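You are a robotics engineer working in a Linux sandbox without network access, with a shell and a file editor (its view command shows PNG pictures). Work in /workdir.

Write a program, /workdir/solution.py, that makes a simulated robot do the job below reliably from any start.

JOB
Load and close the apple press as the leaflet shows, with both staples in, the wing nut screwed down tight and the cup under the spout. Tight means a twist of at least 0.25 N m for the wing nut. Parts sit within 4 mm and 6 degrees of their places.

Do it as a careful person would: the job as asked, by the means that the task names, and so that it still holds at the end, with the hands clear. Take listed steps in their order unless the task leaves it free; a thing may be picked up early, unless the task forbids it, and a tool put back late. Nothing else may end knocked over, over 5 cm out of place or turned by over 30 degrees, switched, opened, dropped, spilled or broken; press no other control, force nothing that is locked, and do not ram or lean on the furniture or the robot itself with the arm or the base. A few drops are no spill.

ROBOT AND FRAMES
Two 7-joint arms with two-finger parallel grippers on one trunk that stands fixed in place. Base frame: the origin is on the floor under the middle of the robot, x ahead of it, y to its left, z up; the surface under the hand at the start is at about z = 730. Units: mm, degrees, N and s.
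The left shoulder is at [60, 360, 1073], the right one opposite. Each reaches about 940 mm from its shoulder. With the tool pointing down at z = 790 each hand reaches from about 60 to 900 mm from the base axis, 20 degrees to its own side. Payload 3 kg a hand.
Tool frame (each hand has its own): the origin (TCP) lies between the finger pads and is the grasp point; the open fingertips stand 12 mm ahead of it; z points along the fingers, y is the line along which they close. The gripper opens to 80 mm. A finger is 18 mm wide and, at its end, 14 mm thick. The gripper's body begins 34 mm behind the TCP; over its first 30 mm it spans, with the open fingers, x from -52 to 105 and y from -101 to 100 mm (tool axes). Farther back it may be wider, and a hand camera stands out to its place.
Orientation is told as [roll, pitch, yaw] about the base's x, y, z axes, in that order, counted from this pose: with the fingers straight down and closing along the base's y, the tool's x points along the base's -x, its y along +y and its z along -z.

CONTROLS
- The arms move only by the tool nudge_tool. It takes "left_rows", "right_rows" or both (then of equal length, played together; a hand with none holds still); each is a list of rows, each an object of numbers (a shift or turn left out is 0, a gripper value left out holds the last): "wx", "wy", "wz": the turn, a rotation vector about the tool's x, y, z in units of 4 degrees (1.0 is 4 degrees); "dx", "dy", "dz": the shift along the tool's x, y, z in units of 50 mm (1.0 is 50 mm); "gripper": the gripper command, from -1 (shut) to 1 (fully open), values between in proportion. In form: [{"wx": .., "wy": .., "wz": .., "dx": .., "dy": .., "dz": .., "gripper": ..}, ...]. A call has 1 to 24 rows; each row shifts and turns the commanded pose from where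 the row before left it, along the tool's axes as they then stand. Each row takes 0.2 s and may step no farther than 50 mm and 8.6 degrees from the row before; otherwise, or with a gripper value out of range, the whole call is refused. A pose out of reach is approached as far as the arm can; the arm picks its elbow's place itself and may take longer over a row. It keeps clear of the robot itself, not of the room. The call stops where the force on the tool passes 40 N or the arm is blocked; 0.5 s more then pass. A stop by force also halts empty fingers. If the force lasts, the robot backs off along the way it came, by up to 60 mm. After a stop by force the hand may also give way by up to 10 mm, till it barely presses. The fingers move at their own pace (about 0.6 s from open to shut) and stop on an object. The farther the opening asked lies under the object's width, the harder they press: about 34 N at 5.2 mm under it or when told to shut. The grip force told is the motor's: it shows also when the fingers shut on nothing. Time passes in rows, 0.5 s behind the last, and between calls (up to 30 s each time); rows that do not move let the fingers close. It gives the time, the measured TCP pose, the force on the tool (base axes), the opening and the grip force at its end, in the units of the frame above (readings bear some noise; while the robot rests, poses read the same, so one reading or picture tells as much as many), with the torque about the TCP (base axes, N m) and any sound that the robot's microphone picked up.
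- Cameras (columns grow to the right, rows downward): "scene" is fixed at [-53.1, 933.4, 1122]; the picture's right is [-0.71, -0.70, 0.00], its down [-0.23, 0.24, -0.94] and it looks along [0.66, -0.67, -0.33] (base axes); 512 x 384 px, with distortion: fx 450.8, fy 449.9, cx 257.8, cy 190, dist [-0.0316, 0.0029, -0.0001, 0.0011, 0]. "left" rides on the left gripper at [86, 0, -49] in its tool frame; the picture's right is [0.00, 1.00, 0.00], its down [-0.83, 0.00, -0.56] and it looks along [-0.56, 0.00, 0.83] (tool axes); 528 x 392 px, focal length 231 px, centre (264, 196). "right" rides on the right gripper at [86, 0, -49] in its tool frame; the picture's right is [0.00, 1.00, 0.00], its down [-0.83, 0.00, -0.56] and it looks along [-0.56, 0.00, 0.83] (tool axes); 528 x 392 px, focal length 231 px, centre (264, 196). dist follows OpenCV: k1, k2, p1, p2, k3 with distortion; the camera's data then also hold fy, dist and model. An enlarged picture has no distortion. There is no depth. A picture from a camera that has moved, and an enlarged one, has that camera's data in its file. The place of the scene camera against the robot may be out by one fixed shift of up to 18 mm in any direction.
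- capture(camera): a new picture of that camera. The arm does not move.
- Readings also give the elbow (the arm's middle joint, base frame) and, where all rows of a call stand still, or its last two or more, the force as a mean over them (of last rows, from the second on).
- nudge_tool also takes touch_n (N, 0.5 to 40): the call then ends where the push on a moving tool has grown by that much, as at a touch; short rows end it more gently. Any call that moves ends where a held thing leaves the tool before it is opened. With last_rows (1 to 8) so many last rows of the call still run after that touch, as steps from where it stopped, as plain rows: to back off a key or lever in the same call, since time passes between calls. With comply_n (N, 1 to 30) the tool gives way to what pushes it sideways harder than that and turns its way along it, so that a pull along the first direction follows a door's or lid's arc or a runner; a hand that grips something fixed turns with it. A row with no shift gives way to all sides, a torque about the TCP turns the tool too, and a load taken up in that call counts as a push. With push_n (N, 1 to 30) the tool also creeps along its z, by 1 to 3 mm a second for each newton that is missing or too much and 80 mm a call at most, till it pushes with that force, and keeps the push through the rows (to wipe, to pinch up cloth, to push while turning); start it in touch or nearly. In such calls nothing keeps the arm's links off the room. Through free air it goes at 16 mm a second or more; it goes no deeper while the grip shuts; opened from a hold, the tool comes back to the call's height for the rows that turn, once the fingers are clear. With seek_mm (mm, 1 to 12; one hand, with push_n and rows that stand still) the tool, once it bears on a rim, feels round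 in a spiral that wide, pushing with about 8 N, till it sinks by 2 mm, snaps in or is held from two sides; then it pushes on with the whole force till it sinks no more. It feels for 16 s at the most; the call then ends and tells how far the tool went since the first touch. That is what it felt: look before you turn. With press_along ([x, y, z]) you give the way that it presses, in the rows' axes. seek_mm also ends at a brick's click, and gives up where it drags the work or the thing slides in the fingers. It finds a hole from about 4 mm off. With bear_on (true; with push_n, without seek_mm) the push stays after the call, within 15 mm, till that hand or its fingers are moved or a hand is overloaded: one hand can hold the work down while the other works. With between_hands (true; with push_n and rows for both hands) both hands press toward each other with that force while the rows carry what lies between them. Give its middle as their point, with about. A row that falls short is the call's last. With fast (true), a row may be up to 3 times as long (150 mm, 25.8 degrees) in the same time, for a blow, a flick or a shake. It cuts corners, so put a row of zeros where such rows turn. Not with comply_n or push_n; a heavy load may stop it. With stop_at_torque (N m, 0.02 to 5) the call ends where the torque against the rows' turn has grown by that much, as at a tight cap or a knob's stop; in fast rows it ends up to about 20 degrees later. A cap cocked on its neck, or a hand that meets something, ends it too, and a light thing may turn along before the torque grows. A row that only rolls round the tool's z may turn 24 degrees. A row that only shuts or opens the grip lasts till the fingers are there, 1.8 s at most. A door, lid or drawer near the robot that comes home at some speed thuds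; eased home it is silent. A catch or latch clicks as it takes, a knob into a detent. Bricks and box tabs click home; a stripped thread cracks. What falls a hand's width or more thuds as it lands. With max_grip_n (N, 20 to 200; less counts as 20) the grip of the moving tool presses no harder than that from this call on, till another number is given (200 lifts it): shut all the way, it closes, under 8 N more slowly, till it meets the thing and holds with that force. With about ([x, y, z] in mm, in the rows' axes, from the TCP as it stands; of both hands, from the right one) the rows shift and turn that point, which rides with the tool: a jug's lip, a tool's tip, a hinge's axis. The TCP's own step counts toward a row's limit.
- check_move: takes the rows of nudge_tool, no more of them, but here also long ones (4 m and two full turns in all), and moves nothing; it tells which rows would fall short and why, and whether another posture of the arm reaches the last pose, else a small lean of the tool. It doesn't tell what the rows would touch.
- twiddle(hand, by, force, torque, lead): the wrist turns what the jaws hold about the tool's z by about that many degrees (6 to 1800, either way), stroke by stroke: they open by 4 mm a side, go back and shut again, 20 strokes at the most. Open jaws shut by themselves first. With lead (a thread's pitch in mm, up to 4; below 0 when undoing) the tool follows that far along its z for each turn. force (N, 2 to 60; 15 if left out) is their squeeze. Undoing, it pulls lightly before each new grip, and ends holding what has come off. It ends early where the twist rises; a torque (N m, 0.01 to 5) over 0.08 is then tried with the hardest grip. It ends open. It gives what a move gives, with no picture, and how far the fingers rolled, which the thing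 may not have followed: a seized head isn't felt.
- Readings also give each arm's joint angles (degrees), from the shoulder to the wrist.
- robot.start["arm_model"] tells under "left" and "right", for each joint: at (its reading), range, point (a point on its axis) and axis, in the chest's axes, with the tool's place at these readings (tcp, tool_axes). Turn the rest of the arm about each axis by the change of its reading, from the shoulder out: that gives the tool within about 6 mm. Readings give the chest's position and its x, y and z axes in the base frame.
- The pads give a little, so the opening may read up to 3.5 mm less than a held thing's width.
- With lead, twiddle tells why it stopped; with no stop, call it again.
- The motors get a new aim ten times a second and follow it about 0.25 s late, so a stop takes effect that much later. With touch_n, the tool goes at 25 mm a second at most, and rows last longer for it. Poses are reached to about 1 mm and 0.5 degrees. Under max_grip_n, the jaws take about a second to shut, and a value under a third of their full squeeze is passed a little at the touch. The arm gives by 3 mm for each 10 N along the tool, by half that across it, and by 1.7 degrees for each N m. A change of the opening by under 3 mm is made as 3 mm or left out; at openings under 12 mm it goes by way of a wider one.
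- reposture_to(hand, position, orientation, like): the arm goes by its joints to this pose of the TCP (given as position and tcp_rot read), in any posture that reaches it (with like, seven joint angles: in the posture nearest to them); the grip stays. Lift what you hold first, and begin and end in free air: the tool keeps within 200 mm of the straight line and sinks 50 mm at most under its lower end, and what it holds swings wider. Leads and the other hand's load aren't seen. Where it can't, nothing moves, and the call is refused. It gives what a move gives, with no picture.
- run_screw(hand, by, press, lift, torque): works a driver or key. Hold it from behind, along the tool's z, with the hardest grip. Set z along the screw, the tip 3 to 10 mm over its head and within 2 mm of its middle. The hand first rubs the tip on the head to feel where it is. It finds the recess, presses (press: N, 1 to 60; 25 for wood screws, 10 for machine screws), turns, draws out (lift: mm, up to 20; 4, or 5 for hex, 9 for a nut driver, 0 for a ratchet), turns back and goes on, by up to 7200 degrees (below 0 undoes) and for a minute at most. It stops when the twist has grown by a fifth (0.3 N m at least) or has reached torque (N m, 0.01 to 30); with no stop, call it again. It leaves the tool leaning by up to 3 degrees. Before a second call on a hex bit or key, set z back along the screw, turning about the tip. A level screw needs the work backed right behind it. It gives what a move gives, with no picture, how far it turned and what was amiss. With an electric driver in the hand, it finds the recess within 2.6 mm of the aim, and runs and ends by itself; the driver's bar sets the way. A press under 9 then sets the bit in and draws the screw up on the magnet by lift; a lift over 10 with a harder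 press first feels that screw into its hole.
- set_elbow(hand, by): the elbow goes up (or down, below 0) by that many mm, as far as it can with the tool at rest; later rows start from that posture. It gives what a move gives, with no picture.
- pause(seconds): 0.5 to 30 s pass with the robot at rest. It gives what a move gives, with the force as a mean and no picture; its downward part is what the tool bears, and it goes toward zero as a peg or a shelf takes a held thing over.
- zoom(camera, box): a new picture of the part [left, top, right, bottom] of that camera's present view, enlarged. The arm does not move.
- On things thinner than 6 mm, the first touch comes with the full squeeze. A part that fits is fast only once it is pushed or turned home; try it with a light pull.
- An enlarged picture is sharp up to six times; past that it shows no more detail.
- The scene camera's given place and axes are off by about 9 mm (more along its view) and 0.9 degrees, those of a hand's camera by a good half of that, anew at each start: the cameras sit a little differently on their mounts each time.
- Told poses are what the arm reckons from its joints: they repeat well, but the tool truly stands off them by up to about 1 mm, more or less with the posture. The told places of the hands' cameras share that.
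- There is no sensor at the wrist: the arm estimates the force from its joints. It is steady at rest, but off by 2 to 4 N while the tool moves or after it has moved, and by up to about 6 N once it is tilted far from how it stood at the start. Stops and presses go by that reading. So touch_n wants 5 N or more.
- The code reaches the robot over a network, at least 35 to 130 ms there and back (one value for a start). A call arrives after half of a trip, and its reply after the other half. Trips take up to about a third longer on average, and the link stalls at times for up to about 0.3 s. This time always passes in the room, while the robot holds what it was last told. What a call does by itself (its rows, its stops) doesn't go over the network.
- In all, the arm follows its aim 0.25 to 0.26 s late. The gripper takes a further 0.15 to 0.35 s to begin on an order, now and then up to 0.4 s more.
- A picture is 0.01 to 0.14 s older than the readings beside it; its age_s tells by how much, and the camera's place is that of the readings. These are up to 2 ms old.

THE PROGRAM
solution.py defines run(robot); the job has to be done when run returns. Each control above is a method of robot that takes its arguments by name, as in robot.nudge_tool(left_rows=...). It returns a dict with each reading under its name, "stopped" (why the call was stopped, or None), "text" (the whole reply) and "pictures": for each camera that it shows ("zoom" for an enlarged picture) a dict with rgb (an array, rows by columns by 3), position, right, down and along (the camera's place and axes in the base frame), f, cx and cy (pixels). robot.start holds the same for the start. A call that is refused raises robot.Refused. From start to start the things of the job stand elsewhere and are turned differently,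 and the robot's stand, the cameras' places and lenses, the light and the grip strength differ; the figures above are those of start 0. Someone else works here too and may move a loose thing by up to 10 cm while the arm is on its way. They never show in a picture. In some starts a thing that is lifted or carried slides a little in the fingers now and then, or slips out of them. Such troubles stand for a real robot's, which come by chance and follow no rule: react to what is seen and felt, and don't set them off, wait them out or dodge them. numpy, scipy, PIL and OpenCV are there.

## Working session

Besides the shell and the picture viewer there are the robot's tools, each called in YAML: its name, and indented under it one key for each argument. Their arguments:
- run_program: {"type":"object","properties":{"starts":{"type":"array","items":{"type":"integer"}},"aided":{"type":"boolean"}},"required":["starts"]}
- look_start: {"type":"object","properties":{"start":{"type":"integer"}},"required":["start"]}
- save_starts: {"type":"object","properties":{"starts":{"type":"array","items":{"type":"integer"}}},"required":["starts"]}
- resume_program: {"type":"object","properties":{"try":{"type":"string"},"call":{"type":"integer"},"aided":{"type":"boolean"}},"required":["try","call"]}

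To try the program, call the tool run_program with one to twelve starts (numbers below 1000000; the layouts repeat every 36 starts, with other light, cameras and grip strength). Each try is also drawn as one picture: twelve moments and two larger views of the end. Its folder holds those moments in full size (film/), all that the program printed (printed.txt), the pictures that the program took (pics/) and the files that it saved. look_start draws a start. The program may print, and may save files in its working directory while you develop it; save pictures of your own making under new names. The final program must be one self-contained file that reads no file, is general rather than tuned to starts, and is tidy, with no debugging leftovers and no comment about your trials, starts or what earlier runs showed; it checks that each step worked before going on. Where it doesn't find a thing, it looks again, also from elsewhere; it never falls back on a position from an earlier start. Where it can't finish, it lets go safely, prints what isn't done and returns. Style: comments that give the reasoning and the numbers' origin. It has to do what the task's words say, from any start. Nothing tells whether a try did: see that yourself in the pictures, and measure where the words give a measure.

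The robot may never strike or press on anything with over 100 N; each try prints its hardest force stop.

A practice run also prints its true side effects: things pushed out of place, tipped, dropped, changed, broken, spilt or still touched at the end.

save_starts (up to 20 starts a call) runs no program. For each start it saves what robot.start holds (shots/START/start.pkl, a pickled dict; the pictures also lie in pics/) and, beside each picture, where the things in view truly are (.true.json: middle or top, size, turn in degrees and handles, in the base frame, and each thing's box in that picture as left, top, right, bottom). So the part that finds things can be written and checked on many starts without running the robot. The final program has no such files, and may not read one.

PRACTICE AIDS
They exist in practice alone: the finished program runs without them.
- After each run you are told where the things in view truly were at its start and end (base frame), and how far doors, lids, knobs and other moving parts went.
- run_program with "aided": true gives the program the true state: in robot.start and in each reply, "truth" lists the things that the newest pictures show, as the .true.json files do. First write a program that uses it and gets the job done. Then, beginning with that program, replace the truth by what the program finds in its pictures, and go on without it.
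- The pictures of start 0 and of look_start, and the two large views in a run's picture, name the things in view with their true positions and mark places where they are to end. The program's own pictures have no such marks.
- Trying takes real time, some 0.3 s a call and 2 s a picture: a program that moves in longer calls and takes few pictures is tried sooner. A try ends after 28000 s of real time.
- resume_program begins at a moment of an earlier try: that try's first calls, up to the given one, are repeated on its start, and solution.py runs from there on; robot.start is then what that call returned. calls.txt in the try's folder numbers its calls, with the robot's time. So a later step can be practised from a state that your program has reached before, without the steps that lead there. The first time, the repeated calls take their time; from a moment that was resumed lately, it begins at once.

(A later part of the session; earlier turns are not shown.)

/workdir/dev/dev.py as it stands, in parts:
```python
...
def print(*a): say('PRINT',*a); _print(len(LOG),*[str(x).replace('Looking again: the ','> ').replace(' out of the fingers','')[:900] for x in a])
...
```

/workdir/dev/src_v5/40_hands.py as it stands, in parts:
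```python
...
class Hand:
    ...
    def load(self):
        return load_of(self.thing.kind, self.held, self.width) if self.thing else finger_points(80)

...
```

```bash
cd /workdir; cat dev/dev.py; cat tmp/end.py; cat tmp/tl.py
```

```text
# ======================================================= DEV ONLY
import pickle, traceback, time
KN={'press stand':(STAND,(40,0)),'basket half':(BASKET,(0,44)),'pomace bag':(BAG,(0,43.5)),'press board':(BOARD,(0,37.7)),'basket staple':(STAPLE,(0,0)),'press block':(BLOCK,(0,0)),'thrust plate':(PLATE,(0,0)),'juice cup':(CUP,(0,0)),'wing nut':(NUT,(0,0))}
LOG=[]; NOTES=[]; LINES=[]; MARKS=[]
DROPS={}   # kind name -> list of (height, shift, tilt) used on successive takes of upright parts
SHIFTS={}  # kind name -> list of (x, y, releases without the check for strays) used on successive placings
def f1(v,n=1): return np.round(np.array(v,float),n).tolist()
def say(*a): LINES.append(' '.join(map(str,(len(LOG),)+a)))
_print=print
def print(*a): say('PRINT',*a); _print(len(LOG),*[str(x).replace('Looking again: the ','> ').replace(' out of the fingers','')[:900] for x in a])
class LogLink(Link):
    truth=None
    def call(self,tool,**a):
        r=super().call(tool,**a); d=dict(r)
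        if d.get('pictures'):
            d['pictures']={k:{**v,'rgb':cv2.imencode('.jpg',v['rgb'],[1,97,cv2.IMWRITE_JPEG_SAMPLING_FACTOR,cv2.IMWRITE_JPEG_SAMPLING_FACTOR_444])[1]} for k,v in d['pictures'].items()} if tool=='capture' else {}
        LOG.append((tool,a,d))
        if tool=='capture': self.truth=r.get('truth')
        if r.get('stopped') and 'by as much as was asked' not in r['stopped']: say('      stopped:',r['stopped'][:130])
        if tool=='check_move' and 'every row is in reach' not in r['text']: say('      check:',r['text'][:300])
        if tool=='reposture_to': say('      reposture',a['hand'],'LOADED' if JOB[0].hands[a['hand']].thing else '')
        for line in r['text'].split('\n'):
            if 'sound' in line.lower() or 'heard' in line.lower(): say('      ',line)
        return r
JOB=[None]
def terr(thing):
    tr=JOB[0].hands['left'].link.truth or []
    c=[t for t in tr if t['name'] in KN and KN[t['name']][0] is thing.kind]
    if not c: return ''
    m=apply(thing.pose,(*KN[c[0]['name']][1],thing.kind.shape.middle[2])); t=min(c,key=lambda t:norm(t['centre']-m))
    return f"err {f1(m-t['centre'])} {round(wrap(yaw_of(thing.pose)-t['yaw'],thing.kind.upright.period or 1e-9),1)} tilt {round(tilt_of(thing.pose),1)}/{t['tilt']}"
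_locate=locate
def locate(views,things,scene,spreads,pivot=None,starts=None,least=25,margin=0.04):
    thing=things[0]; p=thing.pose; m=thing.middle(); r=_locate(views,things,scene,spreads,pivot,starts,least,margin); tag='held' if spreads is IN_HAND else 'loc'
    if pivot is not None or thing.kind in (RING,JOB[0].kind) or (r is not None and r<0.5):
        say('    ',tag,thing.kind.name,r and round(r,2),support(views,things,scene)[1],'by',f1(thing.middle()-m),round(apart(p,thing.pose)[1],1),terr(thing))
    return r
_look=Hand.look
def look(self):
    v=_look(self); NOTES.append((len(LOG),self.name,self.pose,self.width,self.camera.pose.copy(),self.camera.tint,[(t.kind.name,t.pose.copy(),bool(t.place)) for t in JOB[0].things])); v.note=len(NOTES)-1; return v
Hand.look=look
_lower=Hand.lower
def lower(self,pose,fall=0.0):
    r=_lower(self,pose,fall); say('     lower',r,f1(self.pose[:3,3]-self.tool_for(pose)[:3,3]),'w',self.width,'F',f1(self.reading('wrist_force')))
    if not r: print('high',self.thing.kind.name)
    return r
Hand.lower=lower
_grasp=Hand.grasp
def grasp(self,thing,grip):
    off=apart(self.pose,thing.pose@grip.tool)[0]; _grasp(self,thing,grip); say('     grasp',self.name,'w',self.width,'of',round(grip.width,1),'off',round(off,1),'F',f1(self.reading('wrist_force')))
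Hand.grasp=grasp
_find=Finder.find
def find(self,seats=(),fallen=False):
    t=time.time(); r=_find(self,seats,fallen)
    MARKS.append((len(LOG),[v.note for v in self.views],self.kind.name,[(t.kind.name,t.pose.copy(),bool(t.place)) for t in self.known],JOB[0].table,self.window,list(seats),fallen))
    if fallen or len(r)<self.kind.count: say('   find',self.kind.name,round(time.time()-t),'s',[(round(self.merit(t),2),t.kind.rests.index(t.rest),f1(t.middle(),0),terr(t)) for t in r])
    return r
Finder.find=find
class DevJob(Job):
    kind=None
    def transfer(self,plan):
        g=plan.grip; self.kind=plan.thing.kind; go=plan.goal
        say('==',self.kind.name,'rest',self.kind.rests.index(g.rest),plan.hand,'lean',g.lean,'roll',g.roll,'skew',round(g.skew),'cost',round(plan.cost,1),'place' if go.place else f'MEET z{go.at()[2,3]-TABLE:.0f} lean {go.grip.lean} {"place" if go.onward else "TABLE"}' if isinstance(go,Meeting) else f'DRAG {f1((go.at()-plan.thing.pose)[:2,3],0)}' if isinstance(go,Drag) else 'TABLE',f1(plan.thing.middle(),0),'grip',f1(g.tool[:3,3],0),'t',self.hands['left'].link.readings['time_s'])
        self.plan=plan
        if go.place and SHIFTS.get(self.kind.name) and (s:=SHIFTS[self.kind.name].pop(0)):
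            own=go.own; go.own=own@frame((s[0],s[1],0))
            try: super().transfer(plan)
            except Trouble as t:
                if 'off its place' not in str(t): raise
            plan.thing.place,plan.thing.pose=go.place,self.stand.pose@own; self.blind=s[2]; print('SHIFTED',self.kind.name); return
        try: return super().transfer(plan)
        finally: self.kind=None
    def take(self,hand,thing,grip):
        super().take(hand,thing,grip); plan=self.plan
        drops=DROPS.get(plan.thing.kind.name)
        if drops and plan.grip.rest is plan.thing.kind.upright:
            d=drops.pop(0)
            if d:
                rng=np.random.default_rng(int(abs(hand.pose[0,3])*10)); height,share,tilt=d[:3]
                way=plan.path[2:-2]; k=int(share*(len(way)-1)); tool=shifted(way[k] if share else hand.pose,z=height)
                if share: hand.move(*way[:k+1],step=30.)
                hand.move(tool)
                for _ in range(30):
                    a=rng.uniform(0,6.28) if len(d)<4 else np.radians(yaw_of(hand.thing.pose)+d[3]+rng.normal(0,_)); t=frame(tool[:3,3],rot([tilt*np.cos(a),tilt*np.sin(a),0])@tool[:3,:3])
                    if not tilt or (self.relief(hand).clearance([t,between(tool,t,.5)],np.vstack([HOUSING_POINTS,hand.load()]),6).min()>8 and hand.reaches([t]) and np.isfinite(hand.arm.follow(hand.joints,[[between(tool,t,k/4) for k in range(5)]],self.relief(hand))[1]).all()): hand.move(t); break
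                thing=hand.thing; hand.let_go(35); hand.jaws(0); hand.play([{}]*3)
                raise Lost(thing,'was DROPPED')
    blind=0
    def strays(self,views):
        if self.blind>0: self.blind-=len(views)==2; return {}
        return super().strays(views)
    def pin(self,hand,goal,view,aside):
        r=super().pin(hand,goal,view,aside); say('     pin',r,[terr(b) for b in self.all_of(BASKET)])
        if not r: print('pin miss')
        return r
    def misfit(self,thing,place):
        r=super().misfit(thing,place)
        if r<4: say('     misfit',thing.kind.name,round(r,2))
        return r
    def stroke(self,hand):
        r=super().stroke(hand); say('     stroke',r,f1(apply(inv(self.stand.pose),hand.pose[:3,3])),'w',hand.width,'F',f1(hand.reading('wrist_force')),'T',hand.reading('wrist_torque')[2]); return r
    def survey(self):
        say('survey'); super().survey(); say('missing',[k.name for k in self.missing()])
    def look_around(self,trouble):
        say('look around',trouble.thing.kind.name,f1(trouble.thing.middle(),0)); super().look_around(trouble); say('missing',[k.name for k in self.missing()])
def run(robot):
    JOB[0]=job=DevJob(LogLink(robot))
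    try: carry_out(job)
    except Exception: print(traceback.format_exc()[-900:])
    finally:
        open('dev.txt','w').write('\n'.join(LINES)+'\n'); pickle.dump((LOG,NOTES,robot.start['arm_model'],MARKS),open('log.pkl','wb'))
# usage: tmp/end.py RUN... (aided logs: last sighting of each part)  or  tmp/end.py - < text of "truly, at the end" lines
import sys,re,glob,pickle,numpy as np
NOM={'pomace bag':[(0,43.5,117,180),(0,-43.5,117,0)],'basket half':[(0,44,120,180),(0,-44,120,0)],'basket staple':[(95,0,150,0),(-95,0,150,0)],
 'press board':[(0,37.7,168,180),(0,-37.7,168,0)],'press block':[(40,0,177,0),(-40,0,177,0),(0,30,199,90),(0,-30,199,90)],'thrust plate':[(0,0,220,None)],'wing nut':[(0,0,245,None)],'juice cup':[(146,0,40,None)]}
def report(tag,items):
    st=[i for i in items if i[0]=='press stand'][0]; a=np.radians(st[2]); R=np.array([[np.cos(a),np.sin(a),0],[-np.sin(a),np.cos(a),0],[0,0,1]])
    o=np.array([*(np.array(st[1][:2])-40*R[0,:2]),730]); out=[]; worst=0; n=0
    for name,noms in NOM.items():
        s=''
        for nom in noms:
            c=[(R@(np.array(p)-o)-nom[:3],y) for k,p,y in items if k==name]
            c=[x for x in c if np.linalg.norm(x[0])<20]
            if not c: s+=' MISSING'; continue
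            d,y=min(c,key=lambda x:np.linalg.norm(x[0])); t=0 if nom[3] is None else (y-st[2]-nom[3]+90)%180-90; n+=1
            if name in('pomace bag','basket half','press board') : d=d*[1,np.sign(nom[1]),1]
            worst=max(worst,np.linalg.norm(d)); s+=f" {d[0]:.0f},{d[1]:.1f}"+(f",z{d[2]:.0f}" if abs(d[2])>0.6 else '')+(f",{t:.0f}°" if abs(t)>1.5 else '')
        out.append(name.split()[1][:3]+s)
    print(tag,f'n{n} worst {worst:.1f} |',' |'.join(out))
if sys.argv[1]=='-':
    for k,l in enumerate(x for x in sys.stdin if 'middle' in x):
        report(l.split()[0],[(m[0].strip(),[float(v) for v in m[1].split(',')],float(m[2])) for m in re.findall(r'([a-z ]+) middle \[([^\]]*)\], turned (\S+) deg',l.split('):')[-1] if '):' in l else l[l.index(' '):])])
else:
    for run in sys.argv[1:]:
        for f in sorted(glob.glob(f'/workdir/runs/{run}*/log.pkl')):
            LOG=pickle.load(open(f,'rb'))[0]; items=[]
            for tool,a,d in LOG[::-1]:
                for t in (d.get('truth') or []) if tool=='capture' else []:
                    if not any(i[0]==t['name'] and np.linalg.norm(np.subtract(i[1],t['centre']))<20 for i in items) and (t['name']!='press stand' or not any(i[0]=='press stand' for i in items)): items.append((t['name'],t['centre'],t['yaw']))
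            if items: report(f.split('/')[-2],items)
# timeline of a part kind near the press in the stand frame: RUN "name"
import sys,glob,pickle,numpy as np
LOG=pickle.load(open(glob.glob(f'/workdir/runs/{sys.argv[1]}*/log.pkl')[0],'rb'))[0]; st=None; last={}
for i,(tool,a,d) in enumerate(LOG):
    tr=d.get('truth') or [] if tool=='capture' else []
    for t in tr:
        if t['name']=='press stand':
            if st is None or (st['centre'],st['yaw'])!=(t['centre'],t['yaw']): print(i+1,'stand',t['centre'],t['yaw'])
            st=t
    if st is None: continue
    an=np.radians(st['yaw']); R=np.array([[np.cos(an),np.sin(an),0],[-np.sin(an),np.cos(an),0],[0,0,1]]); o=np.array([*(np.array(st['centre'][:2])-40*R[0,:2]),730])
    for t in tr:
        if t['name'] in sys.argv[2:]:
            p=R@(np.array(t['centre'])-o)
            if np.linalg.norm(p[:2])<110:
                k=(t['name'],np.sign(p[np.abs(p[:2]).argmax()]),np.abs(p[:2]).argmax()); v=(tuple(t['centre']),t['yaw'],t['tilt'])
                if last.get(k)!=v: print(i+1,t['name'],np.round(p,1),round((t['yaw']-st['yaw']+90)%180-90),'tilt',t['tilt'],t['centre'])
                last[k]=v
```

```bash
cd /workdir; export OMP_NUM_THREADS=1 OPENBLAS_NUM_THREADS=1; python3 tmp/end.py 036 037 038; awk '$1>=395 && $1<=460' runs/038_start206/dev.txt | cut -c1-190; python3 tmp/tl.py 038_start206 "press board" "press block" | tail -22
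```

```text
036_start181 n15 worst 2.2 | bag 1,0.4 1,-0.1 |hal 1,-0.1 -0,-1.4 |sta -0,0.5 0,-0.4 |boa -1,-0.3 -0,-2.1 |blo -0,1.0 -1,-0.1 -2,0.2 -0,0.5 |pla -1,0.9 |nut -1,-0.1 |cup -1,1.3
036_start184 n15 worst 2.8 | bag -1,-1.8 -0,0.5 |hal -0,-1.2 -0,1.0 |sta -0,-1.4 -0,-1.8 |boa -0,-2.0 0,1.2 |blo 0,-1.0 1,-2.1 -1,-2.5 1,-0.7 |pla -0,-1.6 |nut -0,-0.6 |cup -0,0.7
036_start185 n15 worst 2.0 | bag -2,-0.3 -0,0.4 |hal 0,-1.9 1,0.0 |sta 1,0.1 1,-1.0 |boa 1,-0.6 -0,1.3 |blo 1,-1.1 1,-1.9 0,-0.9 0,-2.0 |pla -0,0.1 |nut -0,-0.9 |cup 1,-0.6
036_start188 n15 worst 2.2 | bag 2,-0.7 1,0.9 |hal 1,-1.2 -0,0.3 |sta 0,-0.8 -0,-0.6 |boa 1,1.1 0,-0.4 |blo -1,2.1 1,-0.5 1,0.8 1,-0.3 |pla -0,0.8 |nut -0,-0.2 |cup -2,-1.3
036_start190 n15 worst 2.3 | bag -1,-0.5 1,-0.2 |hal 1,-0.8 1,-0.7 |sta 0,-0.2 2,0.1 |boa -0,-0.7 1,-0.4 |blo 1,0.1 1,-0.3 1,0.1 1,-0.2 |pla 1,-0.1 |nut -0,-0.2 |cup -1,1.0
036_start193 n15 worst 2.0 | bag 1,-0.6 1,0.4 |hal 1,-1.1 -0,-0.2 |sta -1,-0.6 -0,-1.2 |boa 1,-1.9 -1,1.0 |blo -0,-1.0 0,0.1 -0,-0.1 -1,-0.6 |pla 0,-1.5 |nut 1,0.5 |cup 0,0.2
037_start195 n15 worst 1.8 | bag 1,0.4 -0,-1.7 |hal 1,-0.1 1,-1.1 |sta 0,-0.7 -0,1.8 |boa 1,1.1 0,-0.8 |blo 0,1.0 -1,1.2 1,0.7 -0,1.3 |pla -0,0.6 |nut 1,0.5 |cup -0,-1.7
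037_start197 n15 worst 2.2 | bag -0,0.2 2,-0.6 |hal 2,0.5 0,-1.3 |sta 0,-1.8 1,1.7 |boa 1,-1.2 -1,-0.2 |blo 0,-0.0 -0,1.0 1,0.6 -1,1.4 |pla -0,0.5 |nut 1,0.4 |cup 0,-1.3
037_start198 n15 worst 2.0 | bag 1,0.5 -0,-0.5 |hal -2,0.0 -1,-1.0 |sta -2,-0.0 0,-1.0 |boa -1,0.3 -1,0.3 |blo 0,-0.0 0,-1.0 -1,1.0,z-1 -0,1.0 |pla -1,1.0,z-1 |nut 0,0.0,z-1 |cup 0,-0.0
037_start200 n15 worst 2.1 | bag -2,-0.3 1,1.0 |hal 0,-0.2 1,-0.7 |sta 2,0.7 2,-0.7 |boa 1,1.0 1,-0.4 |blo 1,1.2 1,0.2 0,-0.8 1,-0.9 |pla 0,0.1 |nut -1,-0.2 |cup 0,0.2
038_start183 n15 worst 1.7 | bag 1,0.9 -1,0.4 |hal 1,0.4 0,-1.2 |sta 0,1.7 -0,-1.2 |boa -0,-0.5 0,-0.0 |blo -0,-0.0 0,-0.5 1,0.2 0,-0.6 |pla -1,0.7 |nut 1,-0.2 |cup -1,-0.5
038_start187 n15 worst 2.5 | bag 0,0.5 -2,-1.5 |hal 1,-1.0 -1,-0.0 |sta 0,-1.0 1,0.0 |boa 0,0.3 -1,1.3 |blo -1,-0.0 0,-1.0 1,-1.0 -0,1.0 |pla 1,-0.0 |nut 0,0.0 |cup 0,-2.0
038_start189 n15 worst 1.8 | bag -0,0.9 -2,-0.9 |hal -0,0.4 -1,-0.4 |sta 0,1.1 -1,-0.3 |boa -1,-0.3 1,-1.0 |blo -1,-1.0 -0,-1.2 -1,0.4 -1,-0.6 |pla -1,-0.6 |nut -0,0.4 |cup 0,1.3
038_start191 n15 worst 2.2 | bag 0,-0.5 -1,-1.5 |hal 0,-1.0 1,-0.0 |sta 1,-0.0 1,-2.0 |boa -1,-0.7 -1,1.3,-2° |blo 0,-1.0 0,-1.0 -1,0.0 -0,0.0 |pla -1,0.0 |nut 0,0.0 |cup -1,1.0
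038_start192 n15 worst 1.9 | bag -1,-0.1 -2,1.1 |hal -1,-0.6 -1,0.6 |sta 0,0.1 -0,-1.3 |boa 0,-0.3 1,-0.0 |blo 1,-0.0 -0,-0.2 0,-0.6 1,0.3 |pla -0,-1.6 |nut -0,-0.6 |cup 1,-0.7
038_start194 n15 worst 2.2 | bag -1,0.5 -2,-0.5 |hal 0,0.0 -1,-1.0 |sta -1,-0.0 -1,2.0 |boa -1,-0.7 -1,-0.7 |blo -1,1.0 -2,1.0 -2,1.0 -0,1.0 |pla -1,0.0 |nut 0,1.0 |cup 0,-0.0
038_start196 n15 worst 3.1 | bag -3,-0.4 -1,0.5 |hal -1,-0.8 0,0.9 |sta -1,-1.2 -0,-1.4 |boa -1,-0.4 -0,0.2 |blo -1,-1.1 -0,-1.6 -0,-0.7 1,-0.8 |pla -0,-0.8 |nut -0,-0.8 |cup -1,-0.7
038_start199 n15 worst 2.6 | bag -0,-2.2 1,1.3 |hal 0,-0.8 0,-0.4 |sta -1,-0.3,2° 0,0.1,3° |boa -1,0.6,2° 0,-0.1 |blo -2,0.4 -1,-1.2 -2,-1.6 -2,-0.9 |pla -0,-0.7 |nut -0,-0.7 |cup 0,-0.1
038_start201 n15 worst 2.8 | bag 3,0.7,-2° -0,-0.9 |hal 1,0.8 1,-1.5 |sta -0,1.5 -0,1.5 |boa 0,2.0 1,-2.3 |blo -1,0.8 -0,0.1 -2,0.2 -0,0.5 |pla 0,1.1 |nut 0,0.1 |cup -0,-1.6
038_start203 n15 worst 3.6 | bag -1,-0.7 3,-1.5 |hal -0,-0.3 1,-1.2 |sta 0,2.2 -1,-0.2 |boa -1,0.0 1,-1.0 |blo -0,0.0 -0,-0.0 -1,0.7 -1,0.4 |pla -0,1.5 |nut -0,0.5 |cup -0,1.8
038_start205 n15 worst 1.9 | bag -1,0.2 -2,-0.2 |hal -0,-1.3 -1,0.3 |sta -1,-0.9 -0,0.4 |boa -0,-1.0 -1,-1.4 |blo -0,-1.0 -1,0.4 -0,-0.3 0,-0.3 |pla 0,0.7 |nut -0,-0.3 |cup -0,-1.8
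038_start206 n15 worst 3.9 | bag 0,-0.1 -1,1.1 |hal -1,-0.6 -2,0.6 |sta -2,-0.9 -1,-1.3 |boa -2,-0.2 -3,1.8,-3° |blo -2,-0.9 -1,-1.2,-3° -2,0.5 -0,0.4 |pla -1,-0.6 |nut -0,-0.6 |cup 0,0.3
397      held block 0.88 114 by [-0.6, -0.3, 0.3] 0.4 err [0.4, -0.3, -0.1] 0.0 tilt 0.6/0
397      loc stand 0.73 473 by [0.8, -0.5, 0.0] 0.0 err [-0.2, 0.1, -0.3] 0.3 tilt 0.0/0
399      held block 0.89 115 by [-0.3, -0.2, 0.1] 0.2 err [-0.4, 0.5, 0.5] 0.4 tilt 0.3/1
399      loc stand 0.77 666 by [-0.1, -0.4, 0.0] 0.1 err [-0.3, -0.3, -0.3] 0.2 tilt 0.0/0
404      lower True [-0.2, 0.5, 0.4] w 23.9 F [0.6, -1.2, -0.3]
409      loc stand 0.77 1524 by [0.0, 0.1, 0.0] 0.1 err [-0.3, -0.2, -0.3] 0.2 tilt 0.0/0
409      loc block 0.76 263 by [-0.4, 0.4, -0.0] 0.3 err [-0.9, 0.1, -0.2] -0.1 tilt 0.0/0
409      loc block 0.77 262 by [0.0, -0.0, -0.3] 0.3 err [-0.8, 0.0, -0.5] -0.2 tilt 0.3/0
409      misfit block 0.25
409      misfit board 0.17
409      misfit board 0.18
409      loc block 0.76 263 by [-0.0, -0.0, -0.0] 0.0 err [-0.9, 0.1, -0.2] -0.1 tilt 0.0/0
409      loc block 0.77 262 by [0.0, -0.0, -0.3] 0.3 err [-0.8, 0.0, -0.5] -0.2 tilt 0.3/0
409      misfit block 0.25
409 == block rest 0 left lean 20 roll 0.0 skew 0 cost 2.6 place [481.0, -114.0, 741.0] grip [0.0, 26.0, 17.0] t 628.1
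417      loc block 0.94 125 by [-0.5, 0.5, 0.0] 0.3 err [-1.1, 0.1, -0.2] 0.3 tilt 0.0/0
417      loc block 0.81 132 by [-0.2, -0.6, 0.0] 0.5 err [-0.5, 0.7, -0.2] -0.3 tilt 0.0/0
417      loc stand None 0 by [-0.0, -0.0, 0.0] 0.0 err [-0.3, -0.2, -0.3] 0.2 tilt 0.0/0
423      loc block 0.85 198 by [-0.0, -0.2, 0.0] 0.3 err [-1.1, -0.1, -0.2] 0.6 tilt 0.0/0
425      grasp left w 23.9 of 24 off 0.6 F [-0.1, -1.4, 1.3]
427      held block 0.95 149 by [1.1, -0.6, 0.2] 0.4 err [-0.8, 0.9, 0.3] 0.2 tilt 0.3/0
433      held block 0.82 149 by [0.3, 0.4, -0.4] 0.1 err [-1.2, 0.4, -0.7] -0.1 tilt 0.2/1
433      loc stand 0.72 773 by [-1.1, 0.3, 0.0] 0.0 err [-1.4, 0.0, -0.3] 0.2 tilt 0.0/0
435      held block 0.85 150 by [-0.5, -0.1, -0.2] 0.2 err [-1.5, -0.2, -0.6] 0.3 tilt 0.2/0
435      loc stand 0.75 896 by [-0.1, 0.0, 0.0] 0.1 err [-1.5, 0.1, -0.3] 0.2 tilt 0.0/0
440      lower True [0.8, 0.0, -0.4] w 23.9 F [2.3, 0.1, 3.0]
445      loc stand 0.7 2078 by [-0.1, -0.3, 0.0] 0.0 err [-1.6, -0.2, -0.3] 0.3 tilt 0.0/0
445      loc block 0.79 284 by [-0.3, 0.4, 0.0] 1.1 err [-0.8, 0.5, -0.2] 0.1 tilt 0.0/0
445      loc block 0.83 281 by [-0.7, -0.1, -1.2] 0.8 err [-1.4, 0.4, -1.4] 0.1 tilt 0.8/0
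445      misfit block 0.28
445      misfit board 0.14
445      misfit board 1.23
445      loc block 0.72 191 by [-0.6, -0.8, -0.0] 3.0 err [-1.8, -0.7, -0.2] -0.0 tilt 0.0/0
445      loc block 0.87 188 by [0.1, 1.2, -1.8] 0.8 err [-1.8, 0.5, -2.0] -0.0 tilt 0.8/0
445      misfit block 0.73
445      loc block 0.79 284 by [0.0, 0.0, 0.0] 0.0 err [-0.8, 0.5, -0.2] 0.1 tilt 0.0/0
445      loc block 0.83 281 by [-0.7, -0.1, -1.2] 0.8 err [-1.4, 0.4, -1.4] 0.1 tilt 0.8/0
445      misfit block 0.28
445 == block rest 0 left lean -20 roll 0.0 skew 0 cost 1.4 place [509.0, -226.0, 741.0] grip [0.0, 26.0, 17.0] t 680.4
452      loc block 0.79 111 by [-0.1, -0.8, 0.0] 0.4 err [-0.5, -0.1, -0.2] 0.1 tilt 0.0/0
452      loc stand None 0 by [0.0, 0.0, 0.0] 0.0 err [-1.6, -0.2, -0.3] 0.3 tilt 0.0/0
458      loc block 0.81 109 by [-0.1, -0.7, 0.0] 0.0 err [-0.7, -0.9, -0.2] 0.1 tilt 0.0/0
460      grasp left w 23.9 of 24 off 0.9 F [0.5, -1.2, 1.2]
407 press block [-40.1  -0.2 177. ] 0 tilt 0 [586.0, 367.0, 907.0]
433 press block [ 61.1   1.3 205. ] 0 tilt 1 [591.0, 266.0, 935.0]
435 press block [ 39.   0. 205.] 0 tilt 0 [589.0, 288.0, 935.0]
443 press block [-40.1  -1.2 177. ] -3 tilt 0 [585.0, 367.0, 907.0]
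443 press block [ 40.  -1. 177.] -1 tilt 0 [588.0, 287.0, 907.0]
443 press board [ -2.4 -40.5 168. ] -3 tilt 0 [547.0, 328.0, 898.0]
470 press block [-1.00e-01  5.44e+01  2.14e+02] -90 tilt 0 [642.0, 329.0, 944.0]
472 press block [ -1.   29.4 214. ] -90 tilt 0 [617.0, 329.0, 944.0]
480 press block [ -1.   30.4 199. ] -90 tilt 0 [618.0, 329.0, 929.0]
507 press block [  1.  -56.7 214. ] -90 tilt 1 [531.0, 324.0, 944.0]
509 press block [  1.9 -29.7 214. ] -90 tilt 0 [558.0, 324.0, 944.0]
517 press block [ 39.  -1. 177.] -1 tilt 0 [588.0, 288.0, 907.0]
517 press block [  1.9 -29.7 199. ] -90 tilt 0 [558.0, 324.0, 929.0]
612 press block [  0.9 -29.7 199. ] -90 tilt 0 [558.0, 325.0, 929.0]
663 press block [-41.1  -1.2 177. ] -3 tilt 0 [585.0, 368.0, 907.0]
674 press board [ -3.4 -40.5 168. ] -3 tilt 0 [547.0, 329.0, 898.0]
683 press block [ 38.   -0.9 177. ] -1 tilt 0 [588.0, 289.0, 907.0]
683 press board [ -3.4 -39.5 168. ] -3 tilt 0 [548.0, 329.0, 898.0]
683 press block [ -2.   30.5 199. ] -90 tilt 0 [618.0, 330.0, 929.0]
694 press block [-1.00e-01 -2.96e+01  1.99e+02] -90 tilt 0 [558.0, 326.0, 929.0]
724 press board [ -1.7  37.5 168. ] 0 tilt 0 [625.0, 330.0, 898.0]
747 press block [ -2.   30.5 199. ] -89 tilt 0 [618.0, 330.0, 929.0]
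```

```bash
cd /workdir; cat dev/src/30_planning.py | sed -n 150,540p
```

```text
        patch = self.heights[low[0]:high[0], low[1]:high[1]]
        np.maximum(patch, np.where(top >= bottom, top, 0), out=patch, casting="unsafe")

    def distance(self, points):
        """How far the points are from the table or the nearest thing."""
        return np.minimum(self.tree.query(points, distance_upper_bound=2 * BULK)[0], points[..., 2] - TABLE)

    def under(self, points, margin):
        """The greatest height within margin of each point, sideways."""
        if margin not in self.grown:
            size = 2 * int(round(margin / self.CELL)) + 1
            self.grown[margin] = cv2.dilate(self.heights, cv2.getStructuringElement(cv2.MORPH_ELLIPSE, (size, size)))
        cells = np.clip(np.rint((points[..., :2] - self.CORNER) / self.CELL), 0, np.subtract(self.SHAPE, 1)).astype(int)
        return self.grown[margin][cells[..., 0], cells[..., 1]]

    def clearance(self, poses, points, margin):
        """For each pose, how high its points stay above all that is within margin of them sideways."""
        return np.array([(moved[:, 2] - self.under(moved, margin)).min() for moved in (apply(pose, points) for pose in poses)])

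    def crowding(self, tool, opening):
        """0 where the hand has ample room, more where it has little, infinite where it does not fit."""
        if (self.clearance([tool], finger_points(opening), 0)[0] < 0.5
                or self.clearance([tool], HOUSING_POINTS, 2)[0] < 2):
            return np.inf
        tight = [self.clearance([tool], finger_points(opening), 2)[0] < 0.5,
                 self.clearance([tool], HOUSING_POINTS, 6)[0] < 4,
                 self.clearance([tool], HOUSING_POINTS, 12)[0] < 4]
        return float(np.dot(tight, [1.0, 1.0, 0.4]))


# ---------------------------------------------------------------- planning a transfer

HOVER = 60.0  # the look before a grip is taken from this far above it
LIFT = 40.0  # a part is lifted straight by this much; that draws a staple out of its holder
RELEASE = 8.0  # the jaws open by this much to let go
OPENINGS = (26.0, 12.0)  # and by this much more than the part's width to take it
DETOUR = 2.5  # the cost of putting a part down on the way, on the scale of strain and crowding
AWKWARD = 6.5  # a detour is weighed once the straight transfer costs more than this
DESPERATE = 16.0  # and dragging once that does too
MEETING_POINTS = ((490, -60, TABLE + 180), (490, -30, TABLE + 280), (490, 0, TABLE + 380))  # both arms reach here
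WAIT = 220.0  # the hands wait this far back from where they meet
# A way at best stays above the tallest loose part wherever that may stand. For more cost it
# goes as high as the screw, for the forearm's sake, or hugs the table, for the reach's.
FLOORS = ((TABLE + BASKET_HEIGHT, 0.0), (TABLE + SCREW_TOP, 0.3), (TABLE, 0.8))


class Goal:
    """A pose for a part and the way in to it: on the table, or at a place, riding with the stand."""

    def __init__(self, pose, place=None, stand=None):
        self.own, self.place, self.stand = pose, place, stand
        self.entry, self.rise, self.fall = (place.entry, place.rise, place.fall) if place else ((0, 0), LIFT, 0.0)

    def at(self, x=0.0, y=0.0, z=0.0):
        return (self.stand.pose if self.place else np.eye(4)) @ shifted(self.own, x, y, z)

    def above(self):
        return self.at(z=self.rise)

    def outside(self):
        return self.at(*self.entry, self.rise)

    def crowding(self, grip, relief):
        """The worst crowding of the hand where it lets go and on its level way in."""
        cost = relief.crowding(self.at(z=self.fall) @ grip.tool, min(grip.span + RELEASE, 80))
        for share in np.linspace(1, 0, int(norm(self.entry) / 8), endpoint=False):
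            if np.isfinite(cost):
                cost = max(cost, relief.crowding(self.at(*share * np.array(self.entry), self.rise) @ grip.tool, grip.span))
        return cost

    def paths(self, start, grip, load, relief):
        """The tool's paths from a grip at start to the release, with their costs."""
        for way, cost in ways_over(relief, shifted(start, z=LIFT), self.outside() @ grip.tool, load):
            yield [*way, self.above() @ grip.tool, self.at() @ grip.tool], cost


class Drag(Goal):
    """A pose to which a part is drawn over the table, by shut fingers that bear on its top."""

    def paths(self, start, grip, load, relief):
        path = [between(start, self.at() @ grip.tool, share) for share in np.linspace(0.1, 1, 10)]
        if all(np.isfinite(relief.crowding(tool, 0)) for tool in path):
            yield path, 0.0


class Meeting(Goal):
    """A pose in the air at which the other hand takes a part over, to carry it onward to a goal or the table."""

    def __init__(self, pose, giving, hand, grip, onward):
        super().__init__(pose)
        self.hand, self.grip, self.onward = hand, grip, onward
        self.back = -WAIT * (pose @ giving.tool)[:3, 2]

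    def above(self):
        return self.at(*self.back / 2)

    def outside(self):
        return self.at(*self.back)


@dataclass
class Plan:
    """One transfer: a hand takes a thing with a grip and carries it to a goal."""

    hand: str
    thing: Thing
    grip: Grip
    opening: float
    goal: Goal
    cost: float
    strain: float = 0.0
    joints: np.ndarray = None  # at the start of the path
    path: list = None  # of the tool, from above the grip to the release


def ways_over(relief, start, end, load):
    """Ways up, across and down again, with their costs.

    They turn either way round and keep the hand and the points of its load 16 mm clear of all things.
    """
    points = np.vstack([HOUSING_POINTS, load])
    short = yaw_of(frame(axes=end[:3, :3] @ start[:3, :3].T))
    for turn in [short] + [short - np.sign(short) * 360] * int(abs(short) > 25):
        rest = frame(end[:3, 3], rot([0, 0, -turn]) @ end[:3, :3])
        line = [between(start, rest, share) for share in np.linspace(0, 1, 49)]
        line = [frame(pose[:3, 3], rot([0, 0, k / 48 * turn]) @ pose[:3, :3]) for k, pose in enumerate(line)]
        gaps = relief.clearance(line, points, 16)
        lowest = np.array([(points @ pose[2, :3]).min() + pose[2, 3] for pose in line])
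        for floor, cost in FLOORS:
            heights = np.array(line)[:, 2, 3] + np.maximum(16 - np.minimum(gaps, lowest - floor), 0)
            # Every fourth frame is kept, as high as its neighbours need; the way does not dip in between.
            knots = np.maximum(np.array(line)[::4, 2, 3],
                               maximum_filter1d(np.where(heights > np.array(line)[:, 2, 3], heights, 0), 9)[::4])
            hump = np.minimum(np.maximum.accumulate(knots), np.maximum.accumulate(knots[::-1])[::-1])
            way = [at_height(pose, z) for pose, z in zip(line[::4], hump)]
            yield [between(start, way[0], 0.5), *way, between(way[-1], end, 0.5), end], cost + abs(turn) / 360


def load_of(kind, held, width):
    """The points of the fingers and of what they hold, in the tool's frame."""
    return np.vstack([apply(held, kind.points), finger_points(width)])


def backed(tool, distance):
    return tool @ frame((0, 0, -distance))


def hands_clash(first, first_width, second, second_width, margin):
    """Whether two hands on one part come within margin of each other, also while one opens and backs away."""
    near = HOUSING_POINTS[HOUSING_POINTS[:, 2] > -130]
    for still, still_width, moving, width in ((first, first_width, second, second_width),
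                                              (second, second_width, first, first_width)):
        for back, extra in ((0, 0), (0, OPENINGS[1]), (12, OPENINGS[1]), (30, OPENINGS[1]), (60, OPENINGS[1])):
            points = apply(inv(still) @ backed(moving, back), np.vstack([near, finger_points(width + extra)]))
            if in_hand(points, still_width, margin).any():
                return True
    return False


@cache
def go_together(giving, taking):
    return not hands_clash(giving.tool, giving.width, taking.tool, taking.width, 5.0)


class Planner:
    """Picks hand, grip and way. A choice is a pair of a hand and a grip."""

    def __init__(self, arms):
        self.arms = arms

    def choose(self, things, parts, goals, table):
        """Plans that bring one of the parts to one of the goals, or a stage towards it."""
        kind, everything = parts[0].kind, Relief(things)
        direct = self.gives(goals, kind.upright.choices, Relief(besides(things, *parts)))
        plans, stages = [], {}
        for part in parts:
            relief = Relief(besides(things, part))
            takes = {(hand, grip): take for (hand, grip), take in self.takes([part.pose], part.rest.choices, everything)[0].items()
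                     if not grip.skew or relief.clearance([grip.swung(part.pose)], kind.points, 4)[0] > -1}
            gives = direct if part.rest is kind.upright else self.meetings(part, direct, relief)
            plans += self.route(self.pair(part, takes, gives), relief)
            stages[part] = takes, gives, relief
        if min((plan.cost for plan in plans), default=np.inf) > AWKWARD:
            plans += [plan for part in parts for plan in self.via_table(part, *stages[part], table)]
        if direct and min((plan.cost for plan in plans), default=np.inf) > DESPERATE:
            plans += [plan for part in parts for plan in self.drags(part, stages[part][2], everything, table)]
        return plans

    def strains(self, choices, tools, relief):
        """For each choice, the worst strain among its tool frames."""
        strains = np.full(len(choices), np.inf)
        for hand, arm in self.arms.items():
            own = [i for i, choice in enumerate(choices) if choice[0] == hand]
            if own:
                _, each = arm.solve(np.concatenate([tools[i] for i in own]), relief)
                strains[own] = each.reshape(len(own), -1).max(1)
        return strains

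    def takes(self, poses, choices, relief):
        """For a part at each of the poses, {choice: (opening, cost)} of the choices that fit."""
        options, tools = [], []
        for index, pose in enumerate(poses):
            fits = {grip: self.opening(pose, grip, relief) for grip in {grip: None for _, grip in choices}}
            for choice in choices:
                if fits[choice[1]]:
                    options.append((index, choice, *fits[choice[1]]))
                    tools.append([shifted(pose @ choice[1].tool, z=z) for z in (0, HOVER)])
        found = [{} for _ in poses]
        for (index, choice, opening, cost), strain in zip(options, self.strains([o[1] for o in options], tools, relief)):
            if np.isfinite(strain):
                found[index][choice] = opening, cost + strain
        return found

    @staticmethod
    def opening(pose, grip, relief):
        """The widest opening with which the grip fits, and its cost; None if it does not fit."""
        for extra in OPENINGS:
            opening = min(80.0, grip.span + extra) if grip.width else 0.0
            cost = relief.crowding(pose @ grip.tool, opening)
            if np.isfinite(cost):
                return opening, grip.cost + cost + (OPENINGS[0] - extra) / 20
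        return None

    def gives(self, goals, choices, relief):
        """{choice: [(goal, cost)]} of the choices that can put a part down at one of the goals."""
        options, tools = [], []
        for goal in goals:
            fits = {grip: goal.crowding(grip, relief) for grip in {grip: None for _, grip in choices}
                    if grip.exact or not goal.place}
            for choice in choices:
                if np.isfinite(fits.get(choice[1], np.inf)):
                    options.append((choice, goal, fits[choice[1]]))
                    tools.append([goal.at() @ choice[1].tool, shifted(goal.outside() @ choice[1].tool, z=20)])
        found = {}
        for (choice, goal, cost), strain in zip(options, self.strains([o[0] for o in options], tools, relief)):
            if np.isfinite(strain):
                found.setdefault(choice, []).append((goal, cost + strain))
        return found

    @staticmethod
    def pair(thing, takes, gives):
        return [Plan(choice[0], thing, choice[1], opening, goal, cost + more)
                for choice, (opening, cost) in takes.items() for goal, more in gives.get(choice, [])]

    def route(self, plans, relief, tries=20):
        """Those of the cheapest plans for one thing whose whole path the arm can follow."""
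        routed = []
        for hand, arm in self.arms.items():
            tried = []
            for plan in sorted((plan for plan in plans if plan.hand == hand), key=lambda plan: plan.cost)[:tries]:
                take = plan.thing.pose @ plan.grip.tool
                load = load_of(plan.thing.kind, inv(plan.grip.tool), plan.grip.span)
                tried += [replace(plan, cost=plan.cost + cost, path=[shifted(take, z=HOVER), take, *path])
                          for path, cost in plan.goal.paths(take, plan.grip, load, relief)]
            if tried:
                starts, _ = arm.solve([plan.path[0] for plan in tried], relief)
                strains = arm.follow(starts, [plan.path for plan in tried], relief)[1].max(1)
                routed += [replace(plan, joints=start, strain=strain, cost=plan.cost + strain)
                           for plan, start, strain in zip(tried, starts, strains) if np.isfinite(strain)]
        return routed

    def via_table(self, thing, takes, gives, relief, table):
        """The first legs of transfers in which the thing is put down on a free spot and taken anew."""
        onward = {choice: min(cost for _, cost in found) for choice, found in gives.items()}
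        first = best_choices({choice: cost for choice, (_, cost) in takes.items()})
        goals, later = table_goals(thing.kind, thing.rest, relief, table), {}
        for goal, retakes in zip(goals, self.takes([goal.at() for goal in goals], best_choices(onward), relief)):
            if thing.rest is STAPLE.upright:
                later[goal] = 4 * DETOUR  # it falls over there, and has to be handed over
            elif retakes:
                later[goal] = DETOUR * (1 + thing.detours) + min(cost + onward[choice] for choice, (_, cost) in retakes.items())
        plans = self.pair(thing, takes, self.gives(list(later), first, relief))
        return self.route([replace(plan, cost=plan.cost + later[plan.goal]) for plan in plans], relief)

    def aside(self, things, thing, table):
        """Plans that put a thing down on a free spot."""
        relief = Relief(besides(things, thing))
        takes = self.takes([thing.pose], thing.rest.choices, Relief(things))[0]
        first = best_choices({choice: cost for choice, (_, cost) in takes.items()})
        gives = self.gives(table_goals(thing.kind, thing.rest, relief, table), first, relief)
        return self.route(self.pair(thing, takes, gives), relief)

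    def drags(self, thing, relief, everything, table):
        """Plans that draw a thing over the table to where a grip fits it."""
        shape, middle = thing.kind.shape, thing.middle()
        corners = apply(thing.pose, shape.corners)
        length = max((thing.pose[:3, :3] * np.ptp(shape.corners, axis=0)).T * [1, 1, 0], key=norm)
        ways = np.array([rot([0, 0, turn]) @ length for turn in range(0, 360, 30)]) / norm(length)
        # The first 15 mm are not checked: the thing may touch what it has come to lie against.
        moves = [(k, shifted(thing.pose, *ways[k] * far)) for k, far in itertools.product(range(12), (30, 60, 100))
                 if relief.clearance([shifted(thing.pose, *ways[k] * step) for step in range(15, far + 10, 10)],
                                     thing.kind.points, 2).min() > -1
                 and cv2.pointPolygonTest(np.float32(table), (middle + ways[k] * far)[:2], True) > shape.radius]
        retakes = self.takes([pose for _, pose in moves], thing.rest.choices, relief)
        foot, plans = corners[corners[:, 2] < corners[:, 2].min() + 8], []
        for spot in middle + np.outer([0, 0.3, -0.3], length):
            top = Relief([thing]).under(spot, 10)
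            # The thing tips unless its foot reaches ahead of the push and its weight by the friction (0.45) times the height.
            ahead = ((foot - (2 * spot + middle) / 3) @ ways.T).max(0)
            grips = [Grip(*spot[:2], top + 1, heading, lean, 0, norm(spot - middle) / 30)
                     for heading, lean in itertools.product(range(0, 360, 30), (0, -20, 20, -40, 40)) if ahead.min() > 0]
            for grip in grips:
                grip.tool, grip.rest = inv(thing.pose) @ grip.tool, thing.rest
            takes = self.takes([thing.pose], list(itertools.product(HANDS, grips)), everything)[0]
            goals = [(Drag(pose), DETOUR * (3 + thing.detours) + min(cost for _, cost in found.values()))
                     for (k, pose), found in zip(moves, retakes) if found and ahead[k] > 0.45 * (top - TABLE)]
            plans += self.pair(thing, takes, dict.fromkeys(takes, goals))
        return self.route(plans, relief, tries=100)

    def free_spot(self, hand, grip, thing, relief, table):
        """A goal on the table for a thing that is held already; a little above it if the hand does not get so low."""
        goals = table_goals(thing.kind, grip.rest, relief, table)
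        for height in (0, 10, 20, 30):
            for found in self.gives([Goal(goal.at(z=height)) for goal in goals], [(hand, grip)], relief).values():
                return min(found, key=lambda pair: pair[1] + np.dot(apart(pair[0].at(), thing.pose), [1 / 300, 1 / 120]))[0]
        raise Trouble(f"there is no room to put the {thing.kind.name} down", thing)

    def meetings(self, part, direct, relief):
        """Like gives, for a part that has tipped over.

        One hand cannot right it so near the table. So it hands the part over in the air, and
        the other takes it with a grip for the upright part: at best one that reaches a goal directly.
        """
        alone = Thing(part.kind, upright(0, 0, TABLE + 200, 0))
        onward, own = {}, Relief([alone])
        for hand, grip in part.kind.upright.choices:
            if grip.exact and ((hand, grip) in direct or part.kind is not STAPLE) and self.opening(alone.pose, grip, own):
                goal, cost = min(direct.get((hand, grip), [(None, DETOUR + 3)]), key=lambda option: option[1])
                onward[hand, grip] = goal, grip.cost + cost
        ranked, options = sorted(onward, key=lambda choice: onward[choice][1]), []
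        for hand, grip in (choice for choice in part.rest.choices if choice[1].exact):
            for taker in itertools.islice((other for other in ranked if other[0] != hand and go_together(grip, other[1])), 3):
                goal, cost = onward[taker]
                options += [((hand, grip), Meeting(pose, grip, *taker, goal), cost + (pose[2, 3] - TABLE) / 250)
                            for pose in meeting_poses(**{hand: grip.tool, taker[0]: taker[1].tool})]
        costs = np.array([cost for _, _, cost in options])
        for choices in ([choice for choice, _, _ in options], [(meeting.hand, meeting.grip) for _, meeting, _ in options]):
            tools = [meeting.at() @ grip.tool for (_, meeting, _), (_, grip) in zip(options, choices)]
            costs += self.strains(choices, [[tool, backed(tool, WAIT)] for tool in tools], relief)
        found = {}
        for index in np.argsort(costs)[:np.isfinite(costs).sum()]:
            choice, meeting, _ = options[index]
            tools = (backed(meeting.at() @ grip.tool, back) for grip in (choice[1], meeting.grip) for back in (0, WAIT / 2))
            if len(found.get(choice, [])) < 2 and relief.clearance(tools, HOUSING_POINTS, 16).min() > 25:
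                found.setdefault(choice, []).append((meeting, costs[index]))
        return found

    def viewpoints(self, point, relief, count=4):
        """A hand, and frames from which its camera sees the point from sides that differ."""
        tools = [frame(point, tool_axes(heading, lean)) @ frame(-CAMERA[:3, 3] - distance * SIGHT)
                 for heading, lean, distance in itertools.product(range(-180, 180, 30), (0, -18, 25), (250, 340))]
        tools = np.array(tools)[relief.clearance(tools, np.vstack([HOUSING_POINTS, finger_points(80)]), 16) > 40]
        sights, tours = tools[:, :3, :3] @ SIGHT, []
        for hand, arm in self.arms.items():
            costs = arm.solve(tools, relief)[1] + norm(tools[:, :3, 3] - point, axis=1) / 100
            chosen, total = [], 0.0
            while len(chosen) < count and np.isfinite(costs).any():
                chosen.append(costs.argmin())
                total += costs.min()
                costs = costs + 8 * np.exp(-(norm(sights - sights[chosen[-1]], axis=1) / 0.45) ** 2)
            tours.append((total if chosen else np.inf, hand, sorted(set(chosen))))
        _, hand, chosen = min(tours)
        return hand, tools[chosen]


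def meeting_poses(left, right):
    """Poses for a part at which two hands, given in its frame, come from their own sides."""
    across = Rotation.align_vectors([[0, 1, 0]], [right[:3, 2] - left[:3, 2]])[0].as_matrix()
    for spin, point in itertools.product(range(0, 360, 30), MEETING_POINTS):
        axes = rot([0, spin, 0]) @ across
        if axes[2] @ left[:3, 2] < 0.1:
            yield frame(point, axes) @ frame(-(left[:3, 3] + right[:3, 3]) / 2)


def best_choices(costs, count=6):
    """The cheapest few choices of each hand."""
    ranked = sorted(costs, key=costs.get)
    return [choice for hand in HANDS for choice in [choice for choice in ranked if choice[0] == hand][:count]]


def table_goals(kind, rest, relief, table, count=20):
    """Goals all ways round on spots within the table's outline, spread out and with the most room."""
    free, radius = np.zeros(Relief.SHAPE, np.uint8), kind.shape.radius
    cv2.fillConvexPoly(free, np.int32((table - Relief.CORNER) / Relief.CELL)[:, ::-1].copy(), 1)
    room = np.minimum(cv2.distanceTransform(free * (relief.heights <= TABLE), cv2.DIST_L2, 5) * Relief.CELL, radius + 90)
    spots = []
    while len(spots) < count and room.max() > radius + 12:
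        i, j = np.unravel_index(room.argmax(), room.shape)
        spots.append(np.array([i, j]) * Relief.CELL + Relief.CORNER)
        cv2.circle(room, (int(j), int(i)), int(110 / Relief.CELL), 0, -1)
    return [Goal(rest.at(*spot, TABLE, yaw)) for spot in spots for yaw in range(0, rest.period or 30, 30)]
```

```bash
cd /workdir; export OMP_NUM_THREADS=1 OPENBLAS_NUM_THREADS=1; cat > tmp/cs.py <<'EOF'
# calls: RUN lo hi  (tool pose in the stand frame)
import sys,glob,pickle,numpy as np
LOG=pickle.load(open(glob.glob(f'/workdir/runs/{sys.argv[1]}*/log.pkl')[0],'rb'))[0]; st=None
lo,hi=int(sys.argv[2]),int(sys.argv[3])
for i,(tool,a,d) in enumerate(LOG[:hi],1):
    for t in d.get('truth') or []:
        if t['name']=='press stand': st=t
    if i<lo: continue
    an=np.radians(st['yaw']); R=np.array([[np.cos(an),np.sin(an),0],[-np.sin(an),np.cos(an),0],[0,0,1]]); o=np.array([*(np.array(st['centre'][:2])-40*R[0,:2]),730])
    h='left' if 'left_rows' in a or a.get('camera')=='left' or a.get('hand')=='left' else 'right'
    if tool=='check_move': continue
    rows=a.get(h+'_rows',[])
    print(i,tool[:7],h[0],len(rows),{k:v for k,v in a.items() if 'rows' not in k and k!='camera'},np.round(R@(np.array(d[h+'_position'])-o),1),d[h+'_tcp_rot'],'F',np.round(R@d[h+'_wrist_force'],1),'w',d[h+'_grip_width'],d[h+'_grip_force'],'t',d['time_s'],(d.get('stopped') or '')[:30])
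EOF
python3 tmp/cs.py 038_start206 430 446; python3 tmp/tl.py 038_start206 "press board" "pomace bag" "basket half" | head -60
```

```text
430 nudge_t l 8 {'touch_n': 12.0} [122.6 -47.2 212. ] [0.1, 19.4, 179.3] F [1.  0.6 1.1] w 23.9 41.0 t 665.5 
431 nudge_t l 2 {} [ 90.7 -37.1 225.1] [0.2, 19.4, -178.6] F [0.6 0.5 1.7] w 23.9 40.9 t 666.4 
432 nudge_t l 4 {'touch_n': 12.0} [ 61.1 -27.4 210.9] [0.3, 19.4, -178.1] F [-0.3 -0.2  1.2] w 23.9 40.5 t 668.8 
8 stand [589.0, 287.0, 854.0] -88.0
67 pomace bag [  0.9 -87.7 143. ] 1 tilt 0 [500.0, 323.0, 873.0]
69 pomace bag [  1.4 -44.7 140. ] 0 tilt 0 [543.0, 324.0, 870.0]
77 pomace bag [  0.4 -44.6 117. ] 0 tilt 0 [543.0, 325.0, 847.0]
101 pomace bag [1.00e-01 8.84e+01 1.42e+02] 1 tilt 1 [676.0, 330.0, 872.0]
103 pomace bag [  1.5  42.4 142. ] 0 tilt 0 [630.0, 327.0, 872.0]
111 pomace bag [  1.5  43.4 117. ] 1 tilt 0 [631.0, 327.0, 847.0]
137 basket half [ -0.4 102.5 151. ] 1 tilt 0 [690.0, 331.0, 881.0]
139 basket half [ -0.5  42.4 150. ] 1 tilt 0 [630.0, 329.0, 880.0]
145 basket half [  0.5  43.4 120. ] 0 tilt 0 [631.0, 328.0, 850.0]
175 basket half [  -0.7 -104.6  149. ] 2 tilt 0 [483.0, 324.0, 879.0]
177 basket half [  1.5 -42.7 151. ] 0 tilt 0 [545.0, 324.0, 881.0]
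186 basket half [ -0.6 -44.6 120. ] 1 tilt 0 [543.0, 326.0, 850.0]
239 basket half [ -0.5 -43.6 120. ] 0 tilt 0 [544.0, 326.0, 850.0]
302 press board [ -0.4  76.5 210. ] 0 tilt 1 [664.0, 330.0, 940.0]
304 press board [ -0.8  36.4 210. ] 0 tilt 1 [624.0, 329.0, 940.0]
312 press board [ -0.7  37.4 168. ] 0 tilt 0 [625.0, 329.0, 898.0]
336 press board [  0.3 -77.7 211. ] 0 tilt 1 [510.0, 324.0, 941.0]
338 press board [ -1.3 -36.6 210. ] 0 tilt 1 [551.0, 327.0, 940.0]
346 press board [ -0.3 -37.6 168. ] 0 tilt 0 [550.0, 326.0, 898.0]
443 basket half [ -0.6 -44.6 120. ] 0 tilt 0 [543.0, 326.0, 850.0]
443 press board [ -2.4 -40.5 168. ] -3 tilt 0 [547.0, 328.0, 898.0]
652 basket half [ -0.5  43.4 120. ] 0 tilt 0 [631.0, 329.0, 850.0]
674 press board [ -3.4 -40.5 168. ] -3 tilt 0 [547.0, 329.0, 898.0]
683 basket half [ -1.6 -44.6 120. ] 0 tilt 0 [543.0, 327.0, 850.0]
683 pomace bag [  0.5  43.4 117. ] 1 tilt 0 [631.0, 328.0, 847.0]
683 press board [ -3.4 -39.5 168. ] -3 tilt 0 [548.0, 329.0, 898.0]
716 pomace bag [ -0.6 -44.6 117. ] 0 tilt 0 [543.0, 326.0, 847.0]
724 press board [ -1.7  37.5 168. ] 0 tilt 0 [625.0, 330.0, 898.0]Traceback (most recent call last):
  File "/workdir/tmp/cs.py", line 13, in <module>
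    print(i,tool[:7],h[0],len(rows),{k:v for k,v in a.items() if 'rows' not in k and k!='camera'},np.round(R@(np.array(d[h+'_position'])-o),1),d[h+'_tcp_rot'],'F',np.round(R@d[h+'_wrist_force'],1),'w',d[h+'_grip_width'],d[h+'_grip_force'],'t',d['time_s'],(d.get('stopped') or '')[:30])
                                                                                                                       ~^^^^^^^^^^^^^^^
KeyError: 'left_position'
```

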